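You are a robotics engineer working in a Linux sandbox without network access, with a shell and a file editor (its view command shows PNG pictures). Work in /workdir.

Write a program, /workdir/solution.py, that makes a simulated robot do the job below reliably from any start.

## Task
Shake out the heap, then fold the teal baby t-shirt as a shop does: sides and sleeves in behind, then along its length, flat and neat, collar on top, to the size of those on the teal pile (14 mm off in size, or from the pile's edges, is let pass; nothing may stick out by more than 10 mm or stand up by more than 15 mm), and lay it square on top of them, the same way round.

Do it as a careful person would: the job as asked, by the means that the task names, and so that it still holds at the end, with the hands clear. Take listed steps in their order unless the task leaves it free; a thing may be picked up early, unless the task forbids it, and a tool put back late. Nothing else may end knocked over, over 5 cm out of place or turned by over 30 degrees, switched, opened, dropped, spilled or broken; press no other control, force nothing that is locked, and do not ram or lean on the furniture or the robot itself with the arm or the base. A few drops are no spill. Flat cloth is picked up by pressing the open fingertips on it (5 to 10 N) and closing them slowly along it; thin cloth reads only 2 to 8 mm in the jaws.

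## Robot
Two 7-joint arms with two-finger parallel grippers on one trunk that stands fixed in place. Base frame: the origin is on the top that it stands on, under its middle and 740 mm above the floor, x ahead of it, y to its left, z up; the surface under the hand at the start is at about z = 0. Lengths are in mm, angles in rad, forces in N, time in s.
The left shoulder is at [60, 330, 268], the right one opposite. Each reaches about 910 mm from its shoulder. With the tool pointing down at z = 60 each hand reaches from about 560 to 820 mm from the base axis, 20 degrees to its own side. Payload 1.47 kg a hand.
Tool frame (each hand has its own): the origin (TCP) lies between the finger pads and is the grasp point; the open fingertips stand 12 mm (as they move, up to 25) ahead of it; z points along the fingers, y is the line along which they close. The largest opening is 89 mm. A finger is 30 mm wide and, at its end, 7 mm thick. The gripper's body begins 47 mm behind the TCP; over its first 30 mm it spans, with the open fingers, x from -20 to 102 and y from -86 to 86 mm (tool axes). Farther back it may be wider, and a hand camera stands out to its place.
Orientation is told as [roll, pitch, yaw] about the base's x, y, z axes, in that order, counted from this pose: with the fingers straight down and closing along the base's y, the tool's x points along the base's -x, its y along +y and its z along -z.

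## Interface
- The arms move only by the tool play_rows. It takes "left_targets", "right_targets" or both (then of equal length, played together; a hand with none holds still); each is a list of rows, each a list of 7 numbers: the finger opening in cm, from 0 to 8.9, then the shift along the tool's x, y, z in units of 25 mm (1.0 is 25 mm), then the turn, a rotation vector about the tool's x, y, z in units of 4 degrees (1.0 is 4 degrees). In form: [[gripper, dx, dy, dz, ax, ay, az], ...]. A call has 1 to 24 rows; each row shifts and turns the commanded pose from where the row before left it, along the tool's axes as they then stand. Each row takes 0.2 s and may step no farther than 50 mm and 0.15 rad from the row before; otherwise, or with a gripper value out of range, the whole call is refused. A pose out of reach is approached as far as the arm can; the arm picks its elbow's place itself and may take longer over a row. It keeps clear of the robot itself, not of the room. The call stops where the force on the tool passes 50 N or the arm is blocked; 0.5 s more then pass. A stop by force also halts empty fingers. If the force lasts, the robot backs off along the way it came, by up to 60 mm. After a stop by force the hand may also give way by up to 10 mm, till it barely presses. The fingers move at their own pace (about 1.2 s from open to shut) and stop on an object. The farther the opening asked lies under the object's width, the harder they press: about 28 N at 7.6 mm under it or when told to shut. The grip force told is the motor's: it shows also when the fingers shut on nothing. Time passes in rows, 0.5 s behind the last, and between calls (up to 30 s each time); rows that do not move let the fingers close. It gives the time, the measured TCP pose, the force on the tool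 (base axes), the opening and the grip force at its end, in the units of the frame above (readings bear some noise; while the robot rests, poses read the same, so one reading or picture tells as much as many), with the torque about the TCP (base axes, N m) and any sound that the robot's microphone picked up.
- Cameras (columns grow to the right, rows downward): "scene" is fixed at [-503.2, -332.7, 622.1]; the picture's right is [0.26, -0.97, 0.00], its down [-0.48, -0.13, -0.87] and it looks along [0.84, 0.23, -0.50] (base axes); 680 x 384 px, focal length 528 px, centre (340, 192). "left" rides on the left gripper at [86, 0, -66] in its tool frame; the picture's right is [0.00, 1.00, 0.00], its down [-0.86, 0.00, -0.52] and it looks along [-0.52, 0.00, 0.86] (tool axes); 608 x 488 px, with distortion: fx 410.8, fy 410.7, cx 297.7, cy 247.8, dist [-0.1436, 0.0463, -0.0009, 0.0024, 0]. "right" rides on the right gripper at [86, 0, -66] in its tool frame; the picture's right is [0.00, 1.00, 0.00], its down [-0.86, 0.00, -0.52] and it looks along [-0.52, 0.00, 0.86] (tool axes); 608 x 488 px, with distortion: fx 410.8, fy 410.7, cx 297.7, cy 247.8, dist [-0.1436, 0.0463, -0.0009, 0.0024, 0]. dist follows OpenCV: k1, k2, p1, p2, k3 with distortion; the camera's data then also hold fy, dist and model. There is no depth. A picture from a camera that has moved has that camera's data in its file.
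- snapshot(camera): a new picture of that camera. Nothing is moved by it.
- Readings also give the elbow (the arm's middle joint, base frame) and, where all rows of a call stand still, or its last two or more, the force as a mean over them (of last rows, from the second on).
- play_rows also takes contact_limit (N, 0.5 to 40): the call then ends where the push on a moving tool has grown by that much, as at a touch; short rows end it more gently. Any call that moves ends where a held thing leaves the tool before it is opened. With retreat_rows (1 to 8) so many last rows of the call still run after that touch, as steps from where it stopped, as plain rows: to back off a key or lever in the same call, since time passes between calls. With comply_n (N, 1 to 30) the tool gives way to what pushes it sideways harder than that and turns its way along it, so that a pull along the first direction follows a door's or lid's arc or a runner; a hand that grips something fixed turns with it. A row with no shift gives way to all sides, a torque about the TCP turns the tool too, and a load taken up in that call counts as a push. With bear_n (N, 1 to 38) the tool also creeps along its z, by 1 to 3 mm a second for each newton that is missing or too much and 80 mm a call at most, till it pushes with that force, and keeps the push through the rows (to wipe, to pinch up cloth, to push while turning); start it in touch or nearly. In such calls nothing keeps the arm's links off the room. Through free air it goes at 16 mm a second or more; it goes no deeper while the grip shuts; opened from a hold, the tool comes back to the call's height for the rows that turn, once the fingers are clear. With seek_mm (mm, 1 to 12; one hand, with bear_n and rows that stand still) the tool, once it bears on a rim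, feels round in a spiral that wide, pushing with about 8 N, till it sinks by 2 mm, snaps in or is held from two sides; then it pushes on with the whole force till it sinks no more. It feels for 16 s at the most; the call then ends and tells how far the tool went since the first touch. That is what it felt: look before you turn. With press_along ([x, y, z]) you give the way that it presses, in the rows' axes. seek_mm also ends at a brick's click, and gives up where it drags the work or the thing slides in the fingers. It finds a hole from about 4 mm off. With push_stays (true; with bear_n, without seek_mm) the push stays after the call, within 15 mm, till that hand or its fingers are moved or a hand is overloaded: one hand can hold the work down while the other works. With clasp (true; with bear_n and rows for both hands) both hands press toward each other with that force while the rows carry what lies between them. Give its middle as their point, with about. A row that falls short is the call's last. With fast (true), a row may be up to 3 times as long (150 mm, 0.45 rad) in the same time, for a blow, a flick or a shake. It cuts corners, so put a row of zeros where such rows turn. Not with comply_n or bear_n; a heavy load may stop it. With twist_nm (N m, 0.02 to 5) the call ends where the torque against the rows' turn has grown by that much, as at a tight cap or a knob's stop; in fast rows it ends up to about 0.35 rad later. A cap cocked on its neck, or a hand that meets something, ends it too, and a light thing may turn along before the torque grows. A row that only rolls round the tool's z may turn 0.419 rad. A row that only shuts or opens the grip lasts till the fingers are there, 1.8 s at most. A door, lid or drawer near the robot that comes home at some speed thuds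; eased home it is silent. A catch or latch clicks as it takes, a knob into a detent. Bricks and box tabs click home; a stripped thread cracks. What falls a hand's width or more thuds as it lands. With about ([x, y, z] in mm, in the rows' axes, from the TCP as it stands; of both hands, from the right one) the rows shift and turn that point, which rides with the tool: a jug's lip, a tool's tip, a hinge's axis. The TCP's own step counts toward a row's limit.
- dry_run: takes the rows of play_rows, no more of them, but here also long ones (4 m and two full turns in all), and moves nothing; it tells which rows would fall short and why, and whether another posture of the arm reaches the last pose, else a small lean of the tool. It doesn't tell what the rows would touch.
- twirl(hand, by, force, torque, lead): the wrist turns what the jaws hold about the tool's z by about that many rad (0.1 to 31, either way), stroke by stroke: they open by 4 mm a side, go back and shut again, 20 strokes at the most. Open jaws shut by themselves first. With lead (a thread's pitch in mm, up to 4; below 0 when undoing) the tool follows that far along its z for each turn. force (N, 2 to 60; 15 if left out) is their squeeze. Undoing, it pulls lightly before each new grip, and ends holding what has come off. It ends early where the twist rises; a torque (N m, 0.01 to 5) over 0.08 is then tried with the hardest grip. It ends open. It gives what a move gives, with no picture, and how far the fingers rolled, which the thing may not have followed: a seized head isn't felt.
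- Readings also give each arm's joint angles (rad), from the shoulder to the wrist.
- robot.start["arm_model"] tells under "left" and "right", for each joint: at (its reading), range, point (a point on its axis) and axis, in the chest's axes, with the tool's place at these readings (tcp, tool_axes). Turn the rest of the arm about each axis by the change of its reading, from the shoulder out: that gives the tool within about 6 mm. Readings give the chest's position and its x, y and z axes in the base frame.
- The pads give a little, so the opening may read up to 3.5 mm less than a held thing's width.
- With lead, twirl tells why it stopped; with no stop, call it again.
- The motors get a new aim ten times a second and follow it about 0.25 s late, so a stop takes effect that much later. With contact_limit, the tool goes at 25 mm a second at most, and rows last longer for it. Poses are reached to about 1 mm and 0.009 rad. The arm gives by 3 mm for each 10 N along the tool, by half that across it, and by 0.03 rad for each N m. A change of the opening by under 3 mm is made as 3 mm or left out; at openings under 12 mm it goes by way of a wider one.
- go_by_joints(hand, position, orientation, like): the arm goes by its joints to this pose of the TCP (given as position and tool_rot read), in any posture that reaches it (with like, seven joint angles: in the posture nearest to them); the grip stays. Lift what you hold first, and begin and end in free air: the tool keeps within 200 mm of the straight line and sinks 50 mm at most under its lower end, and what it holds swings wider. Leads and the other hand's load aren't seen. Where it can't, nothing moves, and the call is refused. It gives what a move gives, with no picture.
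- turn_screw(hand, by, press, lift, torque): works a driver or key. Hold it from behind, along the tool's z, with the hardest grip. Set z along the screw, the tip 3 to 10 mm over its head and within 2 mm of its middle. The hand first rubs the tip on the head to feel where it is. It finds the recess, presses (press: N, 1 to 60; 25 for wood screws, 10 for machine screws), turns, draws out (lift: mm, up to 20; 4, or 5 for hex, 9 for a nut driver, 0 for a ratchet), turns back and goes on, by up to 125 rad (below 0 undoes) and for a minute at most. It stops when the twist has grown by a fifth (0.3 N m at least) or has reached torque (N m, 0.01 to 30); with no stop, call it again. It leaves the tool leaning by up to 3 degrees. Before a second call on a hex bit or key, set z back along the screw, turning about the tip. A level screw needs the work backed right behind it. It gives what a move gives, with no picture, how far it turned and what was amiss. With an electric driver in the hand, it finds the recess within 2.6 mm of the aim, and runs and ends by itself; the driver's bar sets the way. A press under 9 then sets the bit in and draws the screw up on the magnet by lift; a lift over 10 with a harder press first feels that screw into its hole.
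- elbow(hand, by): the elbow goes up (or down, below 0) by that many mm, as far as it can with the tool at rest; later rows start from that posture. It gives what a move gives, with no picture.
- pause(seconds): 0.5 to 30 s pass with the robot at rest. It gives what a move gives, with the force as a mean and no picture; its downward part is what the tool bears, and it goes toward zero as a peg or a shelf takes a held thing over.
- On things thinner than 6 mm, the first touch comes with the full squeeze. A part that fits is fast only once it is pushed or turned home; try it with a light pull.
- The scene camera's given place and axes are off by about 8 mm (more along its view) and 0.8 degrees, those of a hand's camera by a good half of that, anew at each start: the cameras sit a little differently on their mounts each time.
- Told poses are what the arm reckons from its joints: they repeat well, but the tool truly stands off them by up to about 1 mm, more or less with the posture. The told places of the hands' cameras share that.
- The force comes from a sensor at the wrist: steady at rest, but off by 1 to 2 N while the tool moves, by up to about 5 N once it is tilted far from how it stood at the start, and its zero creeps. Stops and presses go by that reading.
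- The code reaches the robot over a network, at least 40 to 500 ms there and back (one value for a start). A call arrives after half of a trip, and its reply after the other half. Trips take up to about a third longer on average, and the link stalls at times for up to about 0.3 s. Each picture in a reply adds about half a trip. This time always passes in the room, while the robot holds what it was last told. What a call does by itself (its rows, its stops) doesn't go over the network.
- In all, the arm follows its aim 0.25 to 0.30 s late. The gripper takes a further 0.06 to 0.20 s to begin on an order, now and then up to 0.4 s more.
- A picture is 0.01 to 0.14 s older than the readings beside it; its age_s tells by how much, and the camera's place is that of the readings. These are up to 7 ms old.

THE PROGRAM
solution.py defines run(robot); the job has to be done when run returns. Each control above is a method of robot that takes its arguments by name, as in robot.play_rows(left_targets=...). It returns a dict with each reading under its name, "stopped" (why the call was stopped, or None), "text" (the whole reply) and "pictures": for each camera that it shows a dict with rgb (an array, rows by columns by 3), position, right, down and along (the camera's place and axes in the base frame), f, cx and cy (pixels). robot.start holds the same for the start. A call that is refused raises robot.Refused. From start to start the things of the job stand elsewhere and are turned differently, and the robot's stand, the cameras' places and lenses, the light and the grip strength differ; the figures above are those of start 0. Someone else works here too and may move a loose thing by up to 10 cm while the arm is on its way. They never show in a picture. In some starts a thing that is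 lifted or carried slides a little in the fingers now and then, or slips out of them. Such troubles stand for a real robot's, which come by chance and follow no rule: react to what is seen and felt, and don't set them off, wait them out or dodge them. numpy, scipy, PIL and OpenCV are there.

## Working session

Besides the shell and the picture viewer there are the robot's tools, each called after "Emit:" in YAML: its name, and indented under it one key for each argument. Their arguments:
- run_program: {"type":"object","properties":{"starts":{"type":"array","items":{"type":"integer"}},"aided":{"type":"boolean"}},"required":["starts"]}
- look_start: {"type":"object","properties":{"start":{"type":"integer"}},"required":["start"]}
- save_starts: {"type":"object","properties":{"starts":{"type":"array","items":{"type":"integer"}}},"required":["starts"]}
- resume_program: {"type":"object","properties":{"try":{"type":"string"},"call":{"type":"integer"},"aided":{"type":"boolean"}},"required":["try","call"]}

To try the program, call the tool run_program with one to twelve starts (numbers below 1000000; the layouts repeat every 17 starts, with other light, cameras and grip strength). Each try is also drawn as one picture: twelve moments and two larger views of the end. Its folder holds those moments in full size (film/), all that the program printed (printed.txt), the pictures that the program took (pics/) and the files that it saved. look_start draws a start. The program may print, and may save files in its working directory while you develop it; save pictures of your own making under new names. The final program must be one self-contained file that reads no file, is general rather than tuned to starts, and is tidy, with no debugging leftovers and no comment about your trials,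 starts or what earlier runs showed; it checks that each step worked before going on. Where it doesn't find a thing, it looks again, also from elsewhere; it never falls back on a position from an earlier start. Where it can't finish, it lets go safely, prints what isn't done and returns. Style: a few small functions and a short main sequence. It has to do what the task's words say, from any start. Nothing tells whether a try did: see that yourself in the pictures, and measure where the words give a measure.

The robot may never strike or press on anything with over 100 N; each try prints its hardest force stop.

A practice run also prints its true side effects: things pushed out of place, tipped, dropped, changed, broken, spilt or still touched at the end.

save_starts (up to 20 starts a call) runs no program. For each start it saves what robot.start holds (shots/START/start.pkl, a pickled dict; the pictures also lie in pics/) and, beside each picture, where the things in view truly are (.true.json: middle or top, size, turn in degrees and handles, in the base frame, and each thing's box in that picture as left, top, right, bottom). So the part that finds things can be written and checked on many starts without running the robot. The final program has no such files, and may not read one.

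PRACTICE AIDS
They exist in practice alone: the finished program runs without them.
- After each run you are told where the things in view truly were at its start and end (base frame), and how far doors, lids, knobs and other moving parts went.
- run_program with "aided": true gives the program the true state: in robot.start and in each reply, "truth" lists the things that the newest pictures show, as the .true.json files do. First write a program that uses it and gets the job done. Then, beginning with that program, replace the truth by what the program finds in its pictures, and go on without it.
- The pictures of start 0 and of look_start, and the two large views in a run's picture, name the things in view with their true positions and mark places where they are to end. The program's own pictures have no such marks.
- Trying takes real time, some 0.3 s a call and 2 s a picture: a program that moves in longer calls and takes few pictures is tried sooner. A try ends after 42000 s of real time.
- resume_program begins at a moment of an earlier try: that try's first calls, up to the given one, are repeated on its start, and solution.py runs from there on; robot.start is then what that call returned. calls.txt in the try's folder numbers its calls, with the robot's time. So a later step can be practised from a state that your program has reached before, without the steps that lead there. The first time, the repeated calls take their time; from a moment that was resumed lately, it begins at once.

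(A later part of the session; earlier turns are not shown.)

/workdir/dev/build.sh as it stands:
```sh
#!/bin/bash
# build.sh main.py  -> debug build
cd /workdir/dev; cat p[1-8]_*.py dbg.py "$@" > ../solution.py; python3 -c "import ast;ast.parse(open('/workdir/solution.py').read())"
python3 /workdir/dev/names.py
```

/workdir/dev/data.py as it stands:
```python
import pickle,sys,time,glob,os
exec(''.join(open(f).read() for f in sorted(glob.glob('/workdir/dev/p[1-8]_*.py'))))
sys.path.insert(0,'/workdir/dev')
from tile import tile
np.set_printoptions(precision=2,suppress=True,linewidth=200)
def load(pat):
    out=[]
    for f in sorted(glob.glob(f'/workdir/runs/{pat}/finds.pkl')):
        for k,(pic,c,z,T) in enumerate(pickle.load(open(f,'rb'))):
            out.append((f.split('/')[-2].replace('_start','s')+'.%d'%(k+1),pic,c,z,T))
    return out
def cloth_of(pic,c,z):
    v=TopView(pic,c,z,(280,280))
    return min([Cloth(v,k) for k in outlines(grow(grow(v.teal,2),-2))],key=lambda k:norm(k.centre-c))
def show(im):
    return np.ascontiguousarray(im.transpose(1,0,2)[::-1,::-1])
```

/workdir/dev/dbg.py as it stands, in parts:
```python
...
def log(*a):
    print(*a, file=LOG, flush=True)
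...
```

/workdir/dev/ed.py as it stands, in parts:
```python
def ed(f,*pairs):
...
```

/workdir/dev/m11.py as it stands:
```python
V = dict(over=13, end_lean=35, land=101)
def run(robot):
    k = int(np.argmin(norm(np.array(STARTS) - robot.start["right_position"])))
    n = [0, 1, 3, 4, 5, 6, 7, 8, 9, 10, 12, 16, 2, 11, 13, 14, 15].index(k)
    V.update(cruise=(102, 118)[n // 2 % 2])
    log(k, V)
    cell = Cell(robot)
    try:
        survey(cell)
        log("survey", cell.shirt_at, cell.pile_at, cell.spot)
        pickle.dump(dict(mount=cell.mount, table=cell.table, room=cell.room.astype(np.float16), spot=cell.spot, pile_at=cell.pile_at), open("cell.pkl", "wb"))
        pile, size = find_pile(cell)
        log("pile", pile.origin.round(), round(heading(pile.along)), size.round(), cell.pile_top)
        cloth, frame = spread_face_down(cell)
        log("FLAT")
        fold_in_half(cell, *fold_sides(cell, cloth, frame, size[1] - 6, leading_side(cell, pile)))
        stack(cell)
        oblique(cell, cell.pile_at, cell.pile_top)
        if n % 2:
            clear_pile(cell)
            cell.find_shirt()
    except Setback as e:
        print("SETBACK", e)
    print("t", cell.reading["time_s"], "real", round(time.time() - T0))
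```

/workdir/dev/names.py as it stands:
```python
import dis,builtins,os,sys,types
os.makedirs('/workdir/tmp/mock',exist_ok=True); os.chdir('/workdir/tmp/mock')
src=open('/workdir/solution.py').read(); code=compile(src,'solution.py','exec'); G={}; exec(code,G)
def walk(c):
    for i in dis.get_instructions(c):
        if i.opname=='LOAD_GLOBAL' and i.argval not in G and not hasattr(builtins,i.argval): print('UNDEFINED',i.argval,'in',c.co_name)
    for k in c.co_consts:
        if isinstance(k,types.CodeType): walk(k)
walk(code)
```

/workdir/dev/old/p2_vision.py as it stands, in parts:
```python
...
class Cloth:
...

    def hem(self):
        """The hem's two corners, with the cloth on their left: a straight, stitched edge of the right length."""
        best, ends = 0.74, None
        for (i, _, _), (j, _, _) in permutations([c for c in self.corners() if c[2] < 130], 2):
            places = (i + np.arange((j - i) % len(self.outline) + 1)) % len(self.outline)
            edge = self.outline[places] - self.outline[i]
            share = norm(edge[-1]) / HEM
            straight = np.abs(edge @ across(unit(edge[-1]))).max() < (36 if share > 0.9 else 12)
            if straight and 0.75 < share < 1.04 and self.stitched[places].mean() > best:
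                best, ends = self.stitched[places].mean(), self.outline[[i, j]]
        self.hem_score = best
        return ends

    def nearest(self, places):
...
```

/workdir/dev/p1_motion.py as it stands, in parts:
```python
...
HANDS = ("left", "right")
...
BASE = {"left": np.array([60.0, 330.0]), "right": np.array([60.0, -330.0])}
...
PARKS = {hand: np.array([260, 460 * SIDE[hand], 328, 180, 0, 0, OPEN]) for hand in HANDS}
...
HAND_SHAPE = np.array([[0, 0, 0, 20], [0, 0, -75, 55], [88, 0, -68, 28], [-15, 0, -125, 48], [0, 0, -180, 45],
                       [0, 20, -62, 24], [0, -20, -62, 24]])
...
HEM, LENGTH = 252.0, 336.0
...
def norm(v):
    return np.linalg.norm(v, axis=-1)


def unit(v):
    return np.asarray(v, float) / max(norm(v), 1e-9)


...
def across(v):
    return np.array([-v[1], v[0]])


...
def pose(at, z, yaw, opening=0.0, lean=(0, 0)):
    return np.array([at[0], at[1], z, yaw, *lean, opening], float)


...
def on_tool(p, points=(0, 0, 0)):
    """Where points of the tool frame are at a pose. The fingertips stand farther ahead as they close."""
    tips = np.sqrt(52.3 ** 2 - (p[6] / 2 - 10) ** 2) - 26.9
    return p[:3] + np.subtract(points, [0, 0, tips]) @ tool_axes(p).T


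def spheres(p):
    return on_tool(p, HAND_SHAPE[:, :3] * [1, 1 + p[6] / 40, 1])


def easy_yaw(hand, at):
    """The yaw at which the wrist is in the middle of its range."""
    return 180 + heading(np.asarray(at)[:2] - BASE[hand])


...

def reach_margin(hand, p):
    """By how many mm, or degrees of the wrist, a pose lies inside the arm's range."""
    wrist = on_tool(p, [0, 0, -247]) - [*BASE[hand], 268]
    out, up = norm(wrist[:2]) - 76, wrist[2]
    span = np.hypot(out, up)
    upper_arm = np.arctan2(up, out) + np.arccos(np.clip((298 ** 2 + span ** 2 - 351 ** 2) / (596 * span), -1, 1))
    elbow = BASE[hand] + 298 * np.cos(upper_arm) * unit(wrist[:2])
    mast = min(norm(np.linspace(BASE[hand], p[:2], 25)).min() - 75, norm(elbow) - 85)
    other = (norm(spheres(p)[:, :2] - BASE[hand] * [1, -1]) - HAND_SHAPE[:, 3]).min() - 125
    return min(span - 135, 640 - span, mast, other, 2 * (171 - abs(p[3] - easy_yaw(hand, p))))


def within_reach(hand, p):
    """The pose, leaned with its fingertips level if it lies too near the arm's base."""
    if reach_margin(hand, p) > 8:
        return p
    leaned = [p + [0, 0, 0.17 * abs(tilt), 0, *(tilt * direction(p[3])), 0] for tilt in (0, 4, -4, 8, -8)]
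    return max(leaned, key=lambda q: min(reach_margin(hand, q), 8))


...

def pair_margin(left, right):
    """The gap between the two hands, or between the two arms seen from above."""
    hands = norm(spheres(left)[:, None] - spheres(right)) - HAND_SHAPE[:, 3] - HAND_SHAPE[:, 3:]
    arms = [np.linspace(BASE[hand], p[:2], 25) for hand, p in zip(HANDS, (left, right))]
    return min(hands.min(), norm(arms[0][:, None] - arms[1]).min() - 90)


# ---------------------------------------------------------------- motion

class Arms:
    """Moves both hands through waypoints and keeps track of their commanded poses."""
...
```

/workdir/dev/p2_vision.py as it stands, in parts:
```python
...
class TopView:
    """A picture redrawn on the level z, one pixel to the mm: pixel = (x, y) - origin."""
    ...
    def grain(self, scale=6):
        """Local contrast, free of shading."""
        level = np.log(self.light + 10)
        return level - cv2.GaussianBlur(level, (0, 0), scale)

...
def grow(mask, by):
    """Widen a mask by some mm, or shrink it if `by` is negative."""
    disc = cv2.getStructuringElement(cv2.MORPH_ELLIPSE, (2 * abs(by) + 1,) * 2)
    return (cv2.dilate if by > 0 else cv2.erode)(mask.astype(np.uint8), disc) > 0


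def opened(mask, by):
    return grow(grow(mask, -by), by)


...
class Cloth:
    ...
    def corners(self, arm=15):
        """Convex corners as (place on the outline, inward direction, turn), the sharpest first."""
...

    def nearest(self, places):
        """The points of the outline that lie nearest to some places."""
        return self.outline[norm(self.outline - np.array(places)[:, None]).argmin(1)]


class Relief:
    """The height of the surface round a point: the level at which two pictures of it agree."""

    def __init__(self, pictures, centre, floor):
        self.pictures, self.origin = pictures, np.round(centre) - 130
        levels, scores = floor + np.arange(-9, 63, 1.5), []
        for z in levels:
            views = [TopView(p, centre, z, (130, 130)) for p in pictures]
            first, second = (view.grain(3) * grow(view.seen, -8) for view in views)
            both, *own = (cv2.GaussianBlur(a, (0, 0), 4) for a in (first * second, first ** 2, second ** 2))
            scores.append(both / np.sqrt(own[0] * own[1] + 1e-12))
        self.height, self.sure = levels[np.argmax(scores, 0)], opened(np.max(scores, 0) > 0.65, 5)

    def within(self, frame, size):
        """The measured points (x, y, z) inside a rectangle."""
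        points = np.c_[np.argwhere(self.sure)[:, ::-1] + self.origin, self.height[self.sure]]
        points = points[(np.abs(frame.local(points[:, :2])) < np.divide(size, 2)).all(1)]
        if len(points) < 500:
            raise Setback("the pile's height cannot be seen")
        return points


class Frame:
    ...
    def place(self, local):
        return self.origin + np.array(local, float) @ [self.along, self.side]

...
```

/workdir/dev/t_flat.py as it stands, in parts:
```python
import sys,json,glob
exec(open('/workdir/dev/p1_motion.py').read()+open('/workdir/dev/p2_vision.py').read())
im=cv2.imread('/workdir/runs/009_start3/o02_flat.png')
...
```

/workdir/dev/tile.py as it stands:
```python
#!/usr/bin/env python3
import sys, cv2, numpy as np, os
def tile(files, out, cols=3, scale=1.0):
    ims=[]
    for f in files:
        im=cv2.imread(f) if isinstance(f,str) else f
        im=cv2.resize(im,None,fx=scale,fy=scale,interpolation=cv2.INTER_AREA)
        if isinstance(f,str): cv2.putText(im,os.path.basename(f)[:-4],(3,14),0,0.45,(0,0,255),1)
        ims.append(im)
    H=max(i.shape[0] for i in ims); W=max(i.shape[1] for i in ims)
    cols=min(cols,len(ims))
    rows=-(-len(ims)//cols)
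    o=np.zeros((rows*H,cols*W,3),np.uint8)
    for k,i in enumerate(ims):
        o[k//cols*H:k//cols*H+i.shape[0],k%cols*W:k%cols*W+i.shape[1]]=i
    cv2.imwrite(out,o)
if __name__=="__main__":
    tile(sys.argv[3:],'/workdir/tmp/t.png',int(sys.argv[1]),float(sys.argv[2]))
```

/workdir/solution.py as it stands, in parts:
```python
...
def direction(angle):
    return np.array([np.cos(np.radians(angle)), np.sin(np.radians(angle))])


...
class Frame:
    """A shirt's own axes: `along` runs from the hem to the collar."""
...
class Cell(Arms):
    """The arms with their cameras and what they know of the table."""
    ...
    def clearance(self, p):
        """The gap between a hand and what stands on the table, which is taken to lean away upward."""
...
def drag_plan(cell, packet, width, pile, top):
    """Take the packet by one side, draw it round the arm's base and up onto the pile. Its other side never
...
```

```bash
cd /workdir/dev; mkdir -p old/v11; cp p[1-6]_*.py m11.py dbg.py old/v11/; python3 - <<'E'
from ed import ed
ed('p1_motion.py', (('def reach_margin(hand, p):','def within_reach'), '''def arm_joints(hand, p):
    """Where the shoulder, the elbow and the wrist are at a pose."""
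    shoulder = np.array([*BASE[hand], 268])
    way = on_tool(p, [0, 0, -247]) - shoulder
    outward = unit(way * [1, 1, 0])
    way -= 76 * outward
    rise = np.arctan2(way[2], way @ outward) + np.arccos(np.clip((298 ** 2 + way @ way - 351 ** 2) / (596 * norm(way)), -1, 1))
    return shoulder, shoulder + 298 * (np.cos(rise) * outward + [0, 0, np.sin(rise)]), shoulder + way


def reach_margin(hand, p):
    """By how many mm, or degrees of the wrist, a pose lies inside the arm's range."""
    shoulder, elbow, wrist = arm_joints(hand, p)
    span = norm(wrist - shoulder)
    mast = min(norm(np.linspace(BASE[hand], p[:2], 25)).min() - 75, norm(elbow[:2]) - 85)
    other = (norm(spheres(p)[:, :2] - BASE[hand] * [1, -1]) - HAND_SHAPE[:, 3]).min() - 125
    return min(span - 135, 640 - span, mast, other, 2 * (171 - abs(p[3] - easy_yaw(hand, p))))


'''), (('def pair_margin(left, right):','\n\n# ---------------------------------------------------------------- motion'), '''def arm_margin(p, hand, other):
    """The gap between a hand and the upper arm and forearm of the other hand."""
    shoulder, elbow, wrist = arm_joints(hand, other)
    links = np.vstack([np.linspace(shoulder, elbow, 8), np.linspace(elbow, wrist, 10)])
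    return (norm(spheres(p)[:, None] - links) - HAND_SHAPE[:, 3:] - np.repeat([130, 85], [8, 10])).min()


def pair_margin(left, right):
    """The gap between the two hands, between each and the other arm, or between the two arms seen from above."""
    hands = norm(spheres(left)[:, None] - spheres(right)) - HAND_SHAPE[:, 3] - HAND_SHAPE[:, 3:]
    arms = [np.linspace(BASE[hand], p[:2], 25) for hand, p in zip(HANDS, (left, right))]
    return min(hands.min(), norm(arms[0][:, None] - arms[1]).min() - 90, arm_margin(left, "right", right), arm_margin(right, "left", left))
'''))
E
cat ed.py; grep -n "def within_reach" p1_motion.py; cat > t_arm.py <<'E'
exec(open('/workdir/dev/data.py').read())
import re,ast
res=[]
for f in sorted(glob.glob('/workdir/runs/03[2-9]_*/log.txt')):
    at=dict(PARKS); bad=False
    for l in open(f):
        if 'SETBACK' in l and 'would meet' in l:
            bad=True
            for h in HANDS:
                pos=ast.literal_eval(re.search(h+r'_position: (\[.*?\])',l)[1]); rot=ast.literal_eval(re.search(h+r'_tool_rot: (\[.*?\])',l)[1]); w=float(re.search(h+r'_gripper_width: ([\d.]+)',l)[1])
                p=pose(pos,pos[2],np.degrees(rot[2]),w); p[:3]+=np.array(pos)-on_tool(p); at[h]=p
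            print('BAD',f[14:26],re.search(r'would meet [a-z ]+',l)[0],round(arm_margin(at['left'],'right',at['right'])),round(arm_margin(at['right'],'left',at['left'])),round(pair_margin(at['left'],at['right'])))
            break
        if l.startswith('  mv swing'):
            m=re.match(r'  mv swing (\w+) (\[.*?\])',l); at[m[1]]=np.array(ast.literal_eval(m[2]),float)
        elif l.startswith('  mv t'):
            for h,c in re.findall(r'([lr]) cmd(\[.*?\])',l): at['left' if h=='l' else 'right']=np.array(ast.literal_eval(c),float)
        else: continue
        res.append((min(arm_margin(at['left'],'right',at['right']),arm_margin(at['right'],'left',at['left'])),f[14:26],at['left'].round().tolist(),at['right'].round().tolist()))
res.sort()
for r in res[:14]: print(round(r[0]),*r[1:])
print(len(res),[round(res[i][0]) for i in (20,50,100,200)])
E
python3 t_arm.py
```

```text
def ed(f,*pairs):
    s=open('/workdir/dev/'+f).read()
    for a,b in pairs:
        if isinstance(a,tuple):
            i=s.index(a[0]); j=s.index(a[1],i) if a[1] else len(s); s=s[:i]+b+s[j:]
        else:
            assert s.count(a)==1,(f,s.count(a),a)
            s=s.replace(a,b)
    open('/workdir/dev/'+f,'w').write(s)
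132:def within_reach(hand, p):
BAD 033_start12/ would meet the robot 76 72 -6
BAD 033_start3/l would meet the robot 84 81 4
BAD 033_start4/l would meet the robot 62 66 -17
BAD 033_start5/l would meet the robot 74 72 -8
BAD 033_start6/l would meet the robot 547 541 541
BAD 033_start7/l would meet the robot 63 65 -17
BAD 033_start9/l would meet the robot 85 81 4
BAD 034_start0/l would meet the other arm -9 275 -9
BAD 034_start16/ would meet the other arm -13 148 -13
-44 034_start8/l [123.0, -34.0, 415.0, 181.0, 0.0, 0.0, 24.0] [344.0, 31.0, 245.0, 361.0, 0.0, 0.0, 24.0]
-42 033_start3/l [124.0, -35.0, 415.0, 182.0, 0.0, 0.0, 24.0] [348.0, 34.0, 245.0, 362.0, 0.0, 0.0, 24.0]
-37 032_start12/ [133.0, -23.0, 415.0, 178.0, 0.0, 0.0, 24.0] [366.0, 34.0, 245.0, 358.0, 0.0, 0.0, 24.0]
-30 034_start8/l [147.0, 22.0, 245.0, 150.0, -17.0, 10.0, 89.0] [136.0, -511.0, 245.0, 180.0, -20.0, 0.0, 89.0]
-9 034_start10/ [146.0, 19.0, 245.0, 150.0, -17.0, 10.0, 89.0] [136.0, -534.0, 245.0, 180.0, -20.0, 0.0, 89.0]
-5 033_start9/l [135.0, -141.0, 245.0, 2.0, 0.0, 0.0, 89.0] [260.0, -460.0, 328.0, 180.0, 0.0, 0.0, 89.0]
-3 034_start1/l [149.0, 30.0, 245.0, 150.0, -17.0, 10.0, 89.0] [136.0, -529.0, 245.0, 180.0, -20.0, 0.0, 89.0]
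-3 032_start8/l [122.0, -128.0, 245.0, 2.0, 0.0, 0.0, 89.0] [260.0, -460.0, 328.0, 180.0, 0.0, 0.0, 89.0]
-2 033_start9/l [135.0, -141.0, 245.0, 2.0, 0.0, 0.0, 28.0] [260.0, -460.0, 328.0, 180.0, 0.0, 0.0, 89.0]
1 033_start5/l [124.0, -125.0, 245.0, 182.0, 0.0, 0.0, 89.0] [260.0, -460.0, 415.0, 180.0, 0.0, 0.0, 89.0]
1 032_start4/l [148.0, -139.0, 245.0, 5.0, 0.0, 0.0, 28.0] [260.0, -460.0, 328.0, 180.0, 0.0, 0.0, 89.0]
2 032_start5/l [133.0, -127.0, 245.0, 179.0, 0.0, 0.0, 89.0] [260.0, -460.0, 415.0, 180.0, 0.0, 0.0, 89.0]
2 034_start8/l [125.0, -130.0, 415.0, 181.0, 0.0, 0.0, 28.0] [349.0, -188.0, 245.0, 361.0, 0.0, 0.0, 28.0]
3 034_start16/ [139.0, -120.0, 415.0, 181.0, 0.0, 0.0, 28.0] [345.0, -189.0, 245.0, 361.0, 0.0, 0.0, 28.0]
4545 [9, 23, 30, 37]
```

```bash
cd /workdir; dev/build.sh m11.py; cat > tmp/chk.py <<'E'
import runpy,pickle,numpy as np,os,glob,json,sys
os.chdir('/workdir/tmp/mock')
G=runpy.run_path('/workdir/solution.py')
g=G['run'].__globals__; globals().update(G)
V.update(cruise=110)
for s in [0,1,3,4,5,6,7,8,9,10,11,12,13,14,15,16]:
    f=f'/workdir/runs/034_start{s}/cell.pkl'
    d=pickle.load(open(f if os.path.exists(f) else '/workdir/runs/034_start0/cell.pkl','rb'))
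    class R: start=pickle.load(open(f'/workdir/shots/{s}/start.pkl','rb'))
    t=[x for f in glob.glob(f'/workdir/shots/{s}/pics/*.true.json') for x in json.load(open(f))['things'] if x['name'].startswith('folded') and x['centre'][2]>20][0]
    c=Cell(R); c.room=d['room'].astype(float); c.spot=d['spot']; c.pile_at=np.array(t['centre'][:2])
    pile=Frame(t['centre'][:2],direction(t['yaw']+90))
    drag_plan(c,Frame(c.spot-[15,20],direction(-10)),162,pile,40)
    h,tr=next(iter(c.best.items()))
    print(s,pile.origin.round(),round(t['yaw']+90),h,round(c.least),tr[0,3].round(),'reach',[round(reach_margin(h,p)) for p in tr][5:],'clear',[round(c.clearance(p)) for p in tr][5:])
    if s==1: print(tr.round())
E
python3 tmp/chk.py
```

```text
0 [ 245. -573.] -9 right 4 170.0 reach [17, 12, 20, 35, 68, 119, 153, 191, 231, 235] clear [36, 44, 53, 68, 64, 81, 84, 83, 51, 4]
1 [ 184. -528.] 27 right -9 170.0 reach [-9, 17, 27, 44, 49, 56, 100, 147, 171, 170] clear [52, 39, 46, 52, 64, 71, 84, 83, 51, 4]
[[ 229.  -88.    7.  170.   -2.  -14.   44.]
 [ 233.  -66.    1.  170.   -2.  -14.    0.]
 [ 229.  -86.   35.  170.   -2.  -12.    0.]
 [ 220. -134.   50.  170.    2.  -13.    0.]
 [ 210. -181.   66.  170.    6.  -13.    0.]
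 [ 205. -229.   81.  170.    6.  -13.    0.]
 [ 238. -286.   97.  177.    3.  -12.    0.]
 [ 240. -336.  110.  187.    1.  -12.    0.]
 [ 235. -384.  110.  196.    3.  -12.    0.]
 [ 205. -428.  110.  205.    5.  -11.    0.]
 [ 153. -467.  127.  207.    5.  -11.    0.]
 [ 173. -507.  130.  207.    6.  -12.    0.]
 [ 187. -533.  130.  207.    9.  -18.    0.]
 [ 201. -561.   99.  207.   13.  -25.    0.]
 [ 211. -581.   54.  207.   16.  -31.    0.]]
3 [ 178. -530.] -17 right 1 170.0 reach [1, 9, 12, 22, 27, 58, 89, 125, 162, 199] clear [61, 45, 54, 60, 64, 81, 84, 83, 51, 4]
4 [ 218. -594.] -21 right 4 170.0 reach [11, 12, 18, 37, 73, 121, 153, 188, 225, 244] clear [37, 42, 57, 78, 64, 81, 84, 83, 51, 4]
5 [ 179. -545.] -28 right 4 170.0 reach [4, 20, 11, 18, 30, 70, 97, 127, 160, 195] clear [53, 39, 53, 58, 64, 81, 84, 83, 51, 4]
6 [ 202. -480.] -6 right 4 170.0 reach [9, 11, 20, 18, 26, 40, 68, 101, 136, 173] clear [70, 57, 48, 50, 55, 64, 84, 83, 51, 4]
7 [ 167. -495.] -19 right 0 170.0 reach [0, 15, 17, 13, 22, 33, 60, 91, 124, 160] clear [67, 44, 49, 54, 61, 55, 82, 83, 51, 4]
8 [ 191. -510.] 26 right -9 170.0 reach [-9, 12, 24, 39, 50, 48, 91, 136, 179, 178] clear [54, 44, 45, 48, 64, 60, 84, 83, 51, 4]
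9 [ 222. -595.] 26 right 3 170.0 reach [3, 8, 34, 47, 74, 120, 168, 173, 172, 171] clear [47, 43, 50, 76, 64, 81, 84, 83, 51, 4]
10 [ 182. -533.] -4 right -2 170.0 reach [-2, 10, 17, 28, 37, 60, 98, 138, 180, 218] clear [61, 45, 49, 53, 64, 81, 84, 83, 51, 4]
11 [ 227. -591.] -12 right 4 170.0 reach [12, 13, 22, 41, 75, 122, 158, 197, 238, 228] clear [39, 43, 54, 78, 64, 81, 84, 83, 51, 4]
12 [ 193. -559.] -8 right 1 170.0 reach [1, 10, 17, 31, 41, 83, 121, 161, 203, 225] clear [55, 45, 53, 64, 64, 81, 84, 83, 51, 4]Traceback (most recent call last):
  File "/workdir/tmp/chk.py", line 10, in <module>
    t=[x for f in glob.glob(f'/workdir/shots/{s}/pics/*.true.json') for x in json.load(open(f))['things'] if x['name'].startswith('folded') and x['centre'][2]>20][0]
      ~~~~~~~~~~~~~~~~~~~~~~~~~~~~~~~~~~~~~~~~~~~~~~~~~~~~~~~~~~~~~~~~~~~~~~~~~~~~~~~~~~~~~~~~~~~~~~~~~~~~~~~~~~~~~~~~~~~~~~~~~~~~~~~~~~~~~~~~~~~~~~~~~~~~~~~~~~~~^^^
IndexError: list index out of range
```

```bash
cd /workdir; python3 dev/tile.py 6 0.6 $(ls runs/034_start5/o*_h.png | sed -n '1p;4,5p') $(ls runs/034_start3/o*_h.png | sed -n '1,2p;4p')  $(ls runs/034_start9/o*_h.png | sed -n '1p;4p') $(ls runs/034_start12/o*_h.png | sed -n '1p;4p') runs/034_start5/o*_side.png runs/034_start12/o*_side.png
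```

```text
(no output)
```

View /workdir/tmp/t.png

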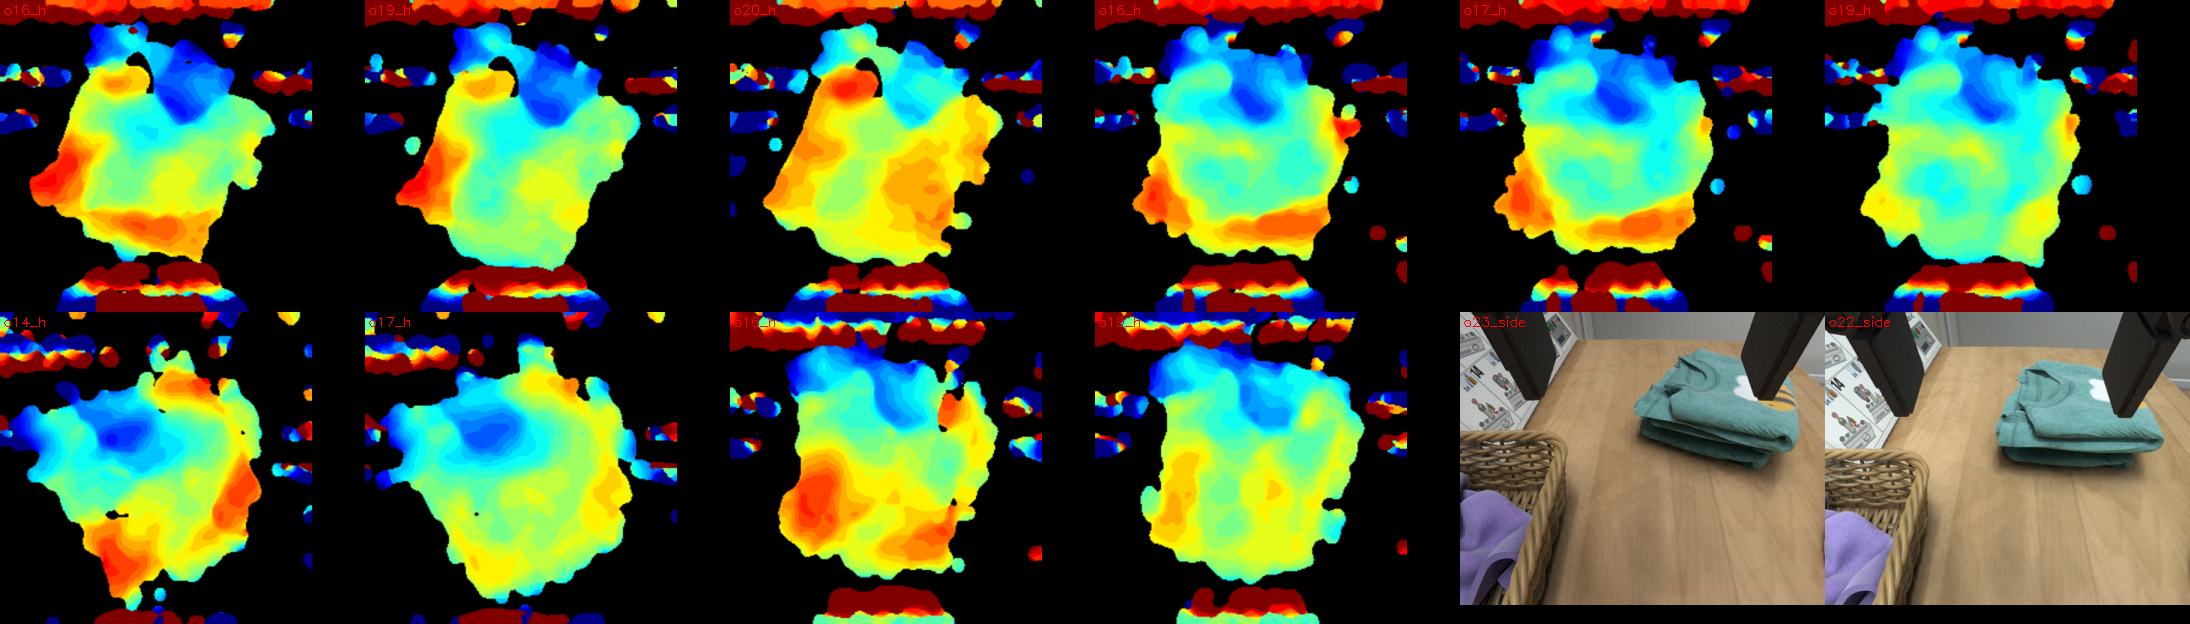

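```bash
cd /workdir; grep -B5 "^RELIEF" runs/034_start5/log.txt | grep -v "truth\|piles" | cut -c1-250 | tail -12; cat > dev/t_rel2.py <<'E'
exec(open('/workdir/dev/data.py').read())
def rel(pictures,centre,floor,mode):
    levels, scores = floor + np.arange(-9, 63, 1.5), []
    for z in levels:
        views = [TopView(p, centre, z, (130, 130)) for p in pictures]
        if mode==0: first, second = (view.grain(3) * grow(view.seen, -8) for view in views)
        else: first, second = (np.gradient(view.grain(3),axis=0) * grow(view.seen, -8) for view in views)
        both, *own = (cv2.GaussianBlur(a, (0, 0), 4) for a in (first * second, first ** 2, second ** 2))
        scores.append(both / np.sqrt(own[0] * own[1] + 1e-12))
    return levels[np.argmax(scores, 0)], opened(np.max(scores, 0) > (0.65,0.6,0.5)[mode], 5)
ims=[]
for s in (5,3,8,9,10,12):
    D=[d for d in load(f'034_start{s}') if 33<d[3]<41]
    a,b=D[0],D[1]
    print(s,[ (round(d[1].get('age_s',0),2), d[1]['position'].round(1).tolist()) for d in D[-4:]] if s==5 else '')
    for mode in (0,1,2):
        h,sure=rel([a[1],b[1]],a[2],a[3],mode)
        col=cv2.applyColorMap(np.clip((h-a[3])*6,0,255).astype(np.uint8),cv2.COLORMAP_JET); col[~sure]=0; ims.append(show(col))
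tile(ims,'/workdir/tmp/t.png',9,0.8)
E
python3 dev/t_rel2.py
```

```text
  mv t=404.8 real=2722 l cmd[260, 460, 328, 180, 0, 0, 89] got[260, 460, 341] yaw-180 w88.9 F[0, 0, 0] r cmd[157, -499, 246, 180, -24, 0, 89] got[152, -499, 258] yaw180 w88.9 F[0, 0, 0] 
  mv t=406.3 real=2724 l cmd[260, 460, 328, 180, 0, 0, 89] got[260, 460, 340] yaw-180 w88.9 F[0, 0, 0] r cmd[157, -589, 246, 180, -24, 0, 89] got[152, -589, 258] yaw180 w88.9 F[0, 0, 0] 
RELIEF [12. 22. 30. 62.] [-75. -65.] true 37.0
--
  mv t=428.3 real=2780 l cmd[260, 460, 328, 180, 0, 0, 89] got[260, 460, 341] yaw-180 w88.9 F[0, 0, 0] r cmd[157, -499, 246, 180, -24, 0, 89] got[152, -499, 257] yaw-180 w88.9 F[0, 0, 0] 
  mv t=429.9 real=2782 l cmd[260, 460, 328, 180, 0, 0, 89] got[260, 460, 341] yaw-180 w88.9 F[0, 0, 0] r cmd[157, -589, 246, 180, -24, 0, 89] got[152, -589, 258] yaw-180 w88.9 F[0, 0, 0] 
RELIEF [12. 22. 30. 60.] [-62.  58.] true 37.0
--
  mv t=442.4 real=2834 l cmd[260, 460, 328, 180, 0, 0, 89] got[260, 460, 341] yaw-180 w88.9 F[0, 0, 0] r cmd[152, -464, 245, 152, 8, -11, 20] got[154, -468, 268] yaw153 w19.4 F[0, 0, 0] 
  mv t=443.8 real=2835 l cmd[260, 460, 328, 180, 0, 0, 89] got[260, 460, 341] yaw-180 w88.9 F[0, 0, 0] r cmd[157, -499, 246, 180, -24, 0, 89] got[150, -497, 256] yaw-180 w88.9 F[0, 0, 0] 
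  mv t=445.4 real=2837 l cmd[260, 460, 328, 180, 0, 0, 89] got[260, 460, 341] yaw-180 w88.9 F[0, 0, 0] r cmd[157, -589, 246, 180, -24, 0, 89] got[150, -588, 256] yaw-180 w88.9 F[0, 0, 0] 
RELIEF [18. 27. 32. 62.] [-73. -63.] true 32.0
5 [(0.12, [204.2, -500.4, 349.7]), (0.11, [204.2, -590.8, 350.0]), (0.11, [202.8, -498.7, 349.7]), (0.11, [202.1, -589.0, 349.2])]
3 
8 
9 
10 
12 
```

View /workdir/tmp/t.png

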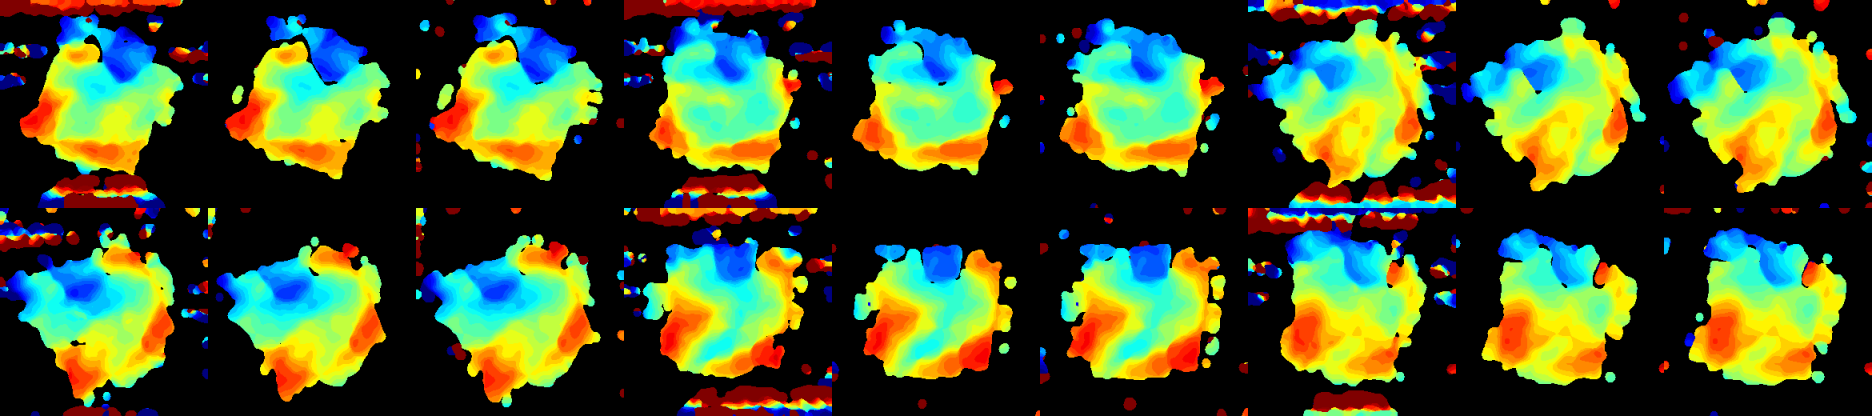

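```bash
cd /workdir/dev; python3 - <<'E'
from ed import ed
ed('p2_vision.py', ('''(view.grain(3) * grow(view.seen, -8) for view in views)''','''(np.gradient(view.grain(3), axis=0) * grow(view.seen, -8) for view in views)'''),
('opened(np.max(scores, 0) > 0.65, 5)','opened(np.max(scores, 0) > 0.6, 5)'),
('''the level at which two pictures of it agree."""''','''the level at which two pictures, taken apart in y, agree."""'''),
('''    def nearest(self, places):''','''    def hem(self):
        """The axes at the middle of a straight, stitched edge of the hem's length, if there is one."""
        for (a, *_), (b, *_) in permutations(self.corners(), 2):
            stitched, edge = np.roll(self.stitched, -a)[:(b - a) % len(self.outline)], self.outline[b] - self.outline[a]
            if HEM - 40 < norm(edge) <= 2 * len(stitched) < min(HEM + 25, 1.1 * norm(edge)) and stitched.mean() > 0.7:
                return Frame(self.outline[a] + edge / 2, across(edge))

    def farthest_tips(self, apart=0):
        """The two points that lie farthest from each other, among those that are at least `apart` in x."""
        gaps = self.outline[:, None] - self.outline
        return self.outline[list(divmod((norm(gaps) * (np.abs(gaps[..., 0]) >= apart)).argmax(), len(gaps)))]

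    def nearest(self, places):'''))
E
cat > t_pol.py <<'E'
exec(open('/workdir/dev/data.py').read())
D=pickle.load(open('/workdir/tmp/odd.pkl','rb'))
from collections import Counter
C=Counter(); 
def kind(T,p):
    own=np.array(T['own_corners'])[:,:2]; d=norm(own-p)
    return '+'.join(sorted(set('hhss'[i] for i in np.flatnonzero(d<np.array([35,35,50,50]))))) or '?'
for name,pic,c,z,T,mis,area in D:
    if mis<12: continue
    cl=cloth_of(pic,c,z); ext=np.ptp(cl.outline,axis=0)
    k=int(name.split('.')[1])
    if ext.max()<270: continue
    own=np.array(T['own_corners'])[:,:2]
    h=cl.hem()
    if h is not None:
        pl=cl.nearest(h.place([[-20,146],[-20,-146]]))
        r=tuple(kind(T,p) for p in pl); C['hem',r,cl.mask[tuple(np.round(h.place([20,0])-cl.view.origin).astype(int)[::-1])]]+=1
        if r!=('h','h'): print('hem',name,r)
        continue
    if k==4 and name[:3]>='031':
        t=cl.farthest_tips(); held=np.array([255,185]); low=cl.outline[norm(cl.outline-held).argmax()]
        C['first',tuple(sorted(kind(T,p) for p in t)),norm(t-low).min()<12]+=1
    elif ext[0]>200 and area>42000:
        r=tuple(sorted(kind(T,p) for p in cl.farthest_tips(150)))
        C['cross',r]+=1
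        if r!=('s','s'): print('cross',name,r,end='; ')
print()
for k,v in sorted(C.items(),key=str): print(k,v)
E
python3 t_pol.py
```

```text
cross 018s0.3 ('h', 's'); cross 018s0.4 ('?', 'h'); cross 018s3.4 ('?', 'h'); cross 018s3.5 ('?', '?'); cross 018s7.10 ('?', 's'); cross 018s7.11 ('?', '?'); cross 019s3.5 ('h', 's'); cross 019s6.7 ('?', 'h'); cross 019s6.8 ('h', 's'); cross 019s7.4 ('?', 'h'); cross 019s7.8 ('?', 'h'); cross 021s1.8 ('h', 's'); cross 021s3.4 ('?', '?'); cross 021s3.7 ('?', 'h'); cross 021s5.4 ('?', '?'); cross 021s7.6 ('?', 'h'); cross 021s7.8 ('?', '?'); cross 021s8.6 ('?', 's'); hem 021s8.9 ('?', '?')
hem 022s0.6 ('?', '?')
cross 022s0.7 ('?', '?'); cross 022s1.6 ('?', 'h'); cross 022s1.7 ('?', 'h'); cross 022s1.8 ('?', '?'); cross 022s1.10 ('?', 's'); cross 022s3.4 ('?', '?'); cross 022s3.5 ('?', 'h'); cross 022s4.6 ('?', 's'); cross 022s6.5 ('?', '?'); hem 022s7.5 ('?', 'h')
hem 022s8.5 ('?', 'h')
cross 022s8.6 ('?', 's'); cross 022s8.9 ('?', 'h'); cross 022s9.7 ('h', 's'); cross 022s9.9 ('?', 's'); cross 026s16.5 ('h', 's'); cross 026s16.7 ('h', 's'); cross 026s4.7 ('h', 's'); cross 026s4.9 ('?', 's'); cross 028s1.7 ('h', 's'); cross 028s1.11 ('h', 's'); cross 028s12.8 ('?', '?'); hem 029s0.8 ('h', '?')
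hem 029s10.6 ('?', 'h')
cross 029s10.7 ('?', '?'); hem 029s11.4 ('h', '?')
hem 029s11.5 ('h', '?')
cross 029s12.4 ('h', 's'); cross 029s12.7 ('?', 'h'); cross 029s3.4 ('h', 's'); cross 029s4.6 ('h', 's'); cross 029s4.8 ('h', 's'); cross 030s0.6 ('?', 's'); hem 030s6.8 ('h', 'h+s')
cross 031s7.6 ('h', 's'); cross 032s7.6 ('?', 's'); cross 033s1.8 ('?', 'h'); cross 033s16.6 ('?', 's'); cross 034s6.6 ('?', 's'); cross 034s7.8 ('?', 'h'); hem 034s7.10 ('h+s', 'h')
cross 034s7.12 ('?', 'h'); 
('cross', ('?', '?')) 11
('cross', ('?', 'h')) 15
('cross', ('?', 's')) 11
('cross', ('h', 's')) 15
('cross', ('s', 's')) 46
('first', ('s', 's'), np.False_) 1
('first', ('s', 's'), np.True_) 46
('hem', ('?', '?'), np.True_) 2
('hem', ('?', 'h'), np.True_) 3
('hem', ('h', '?'), np.True_) 3
('hem', ('h', 'h'), np.True_) 81
('hem', ('h', 'h+s'), np.True_) 1
('hem', ('h+s', 'h'), np.True_) 1
```

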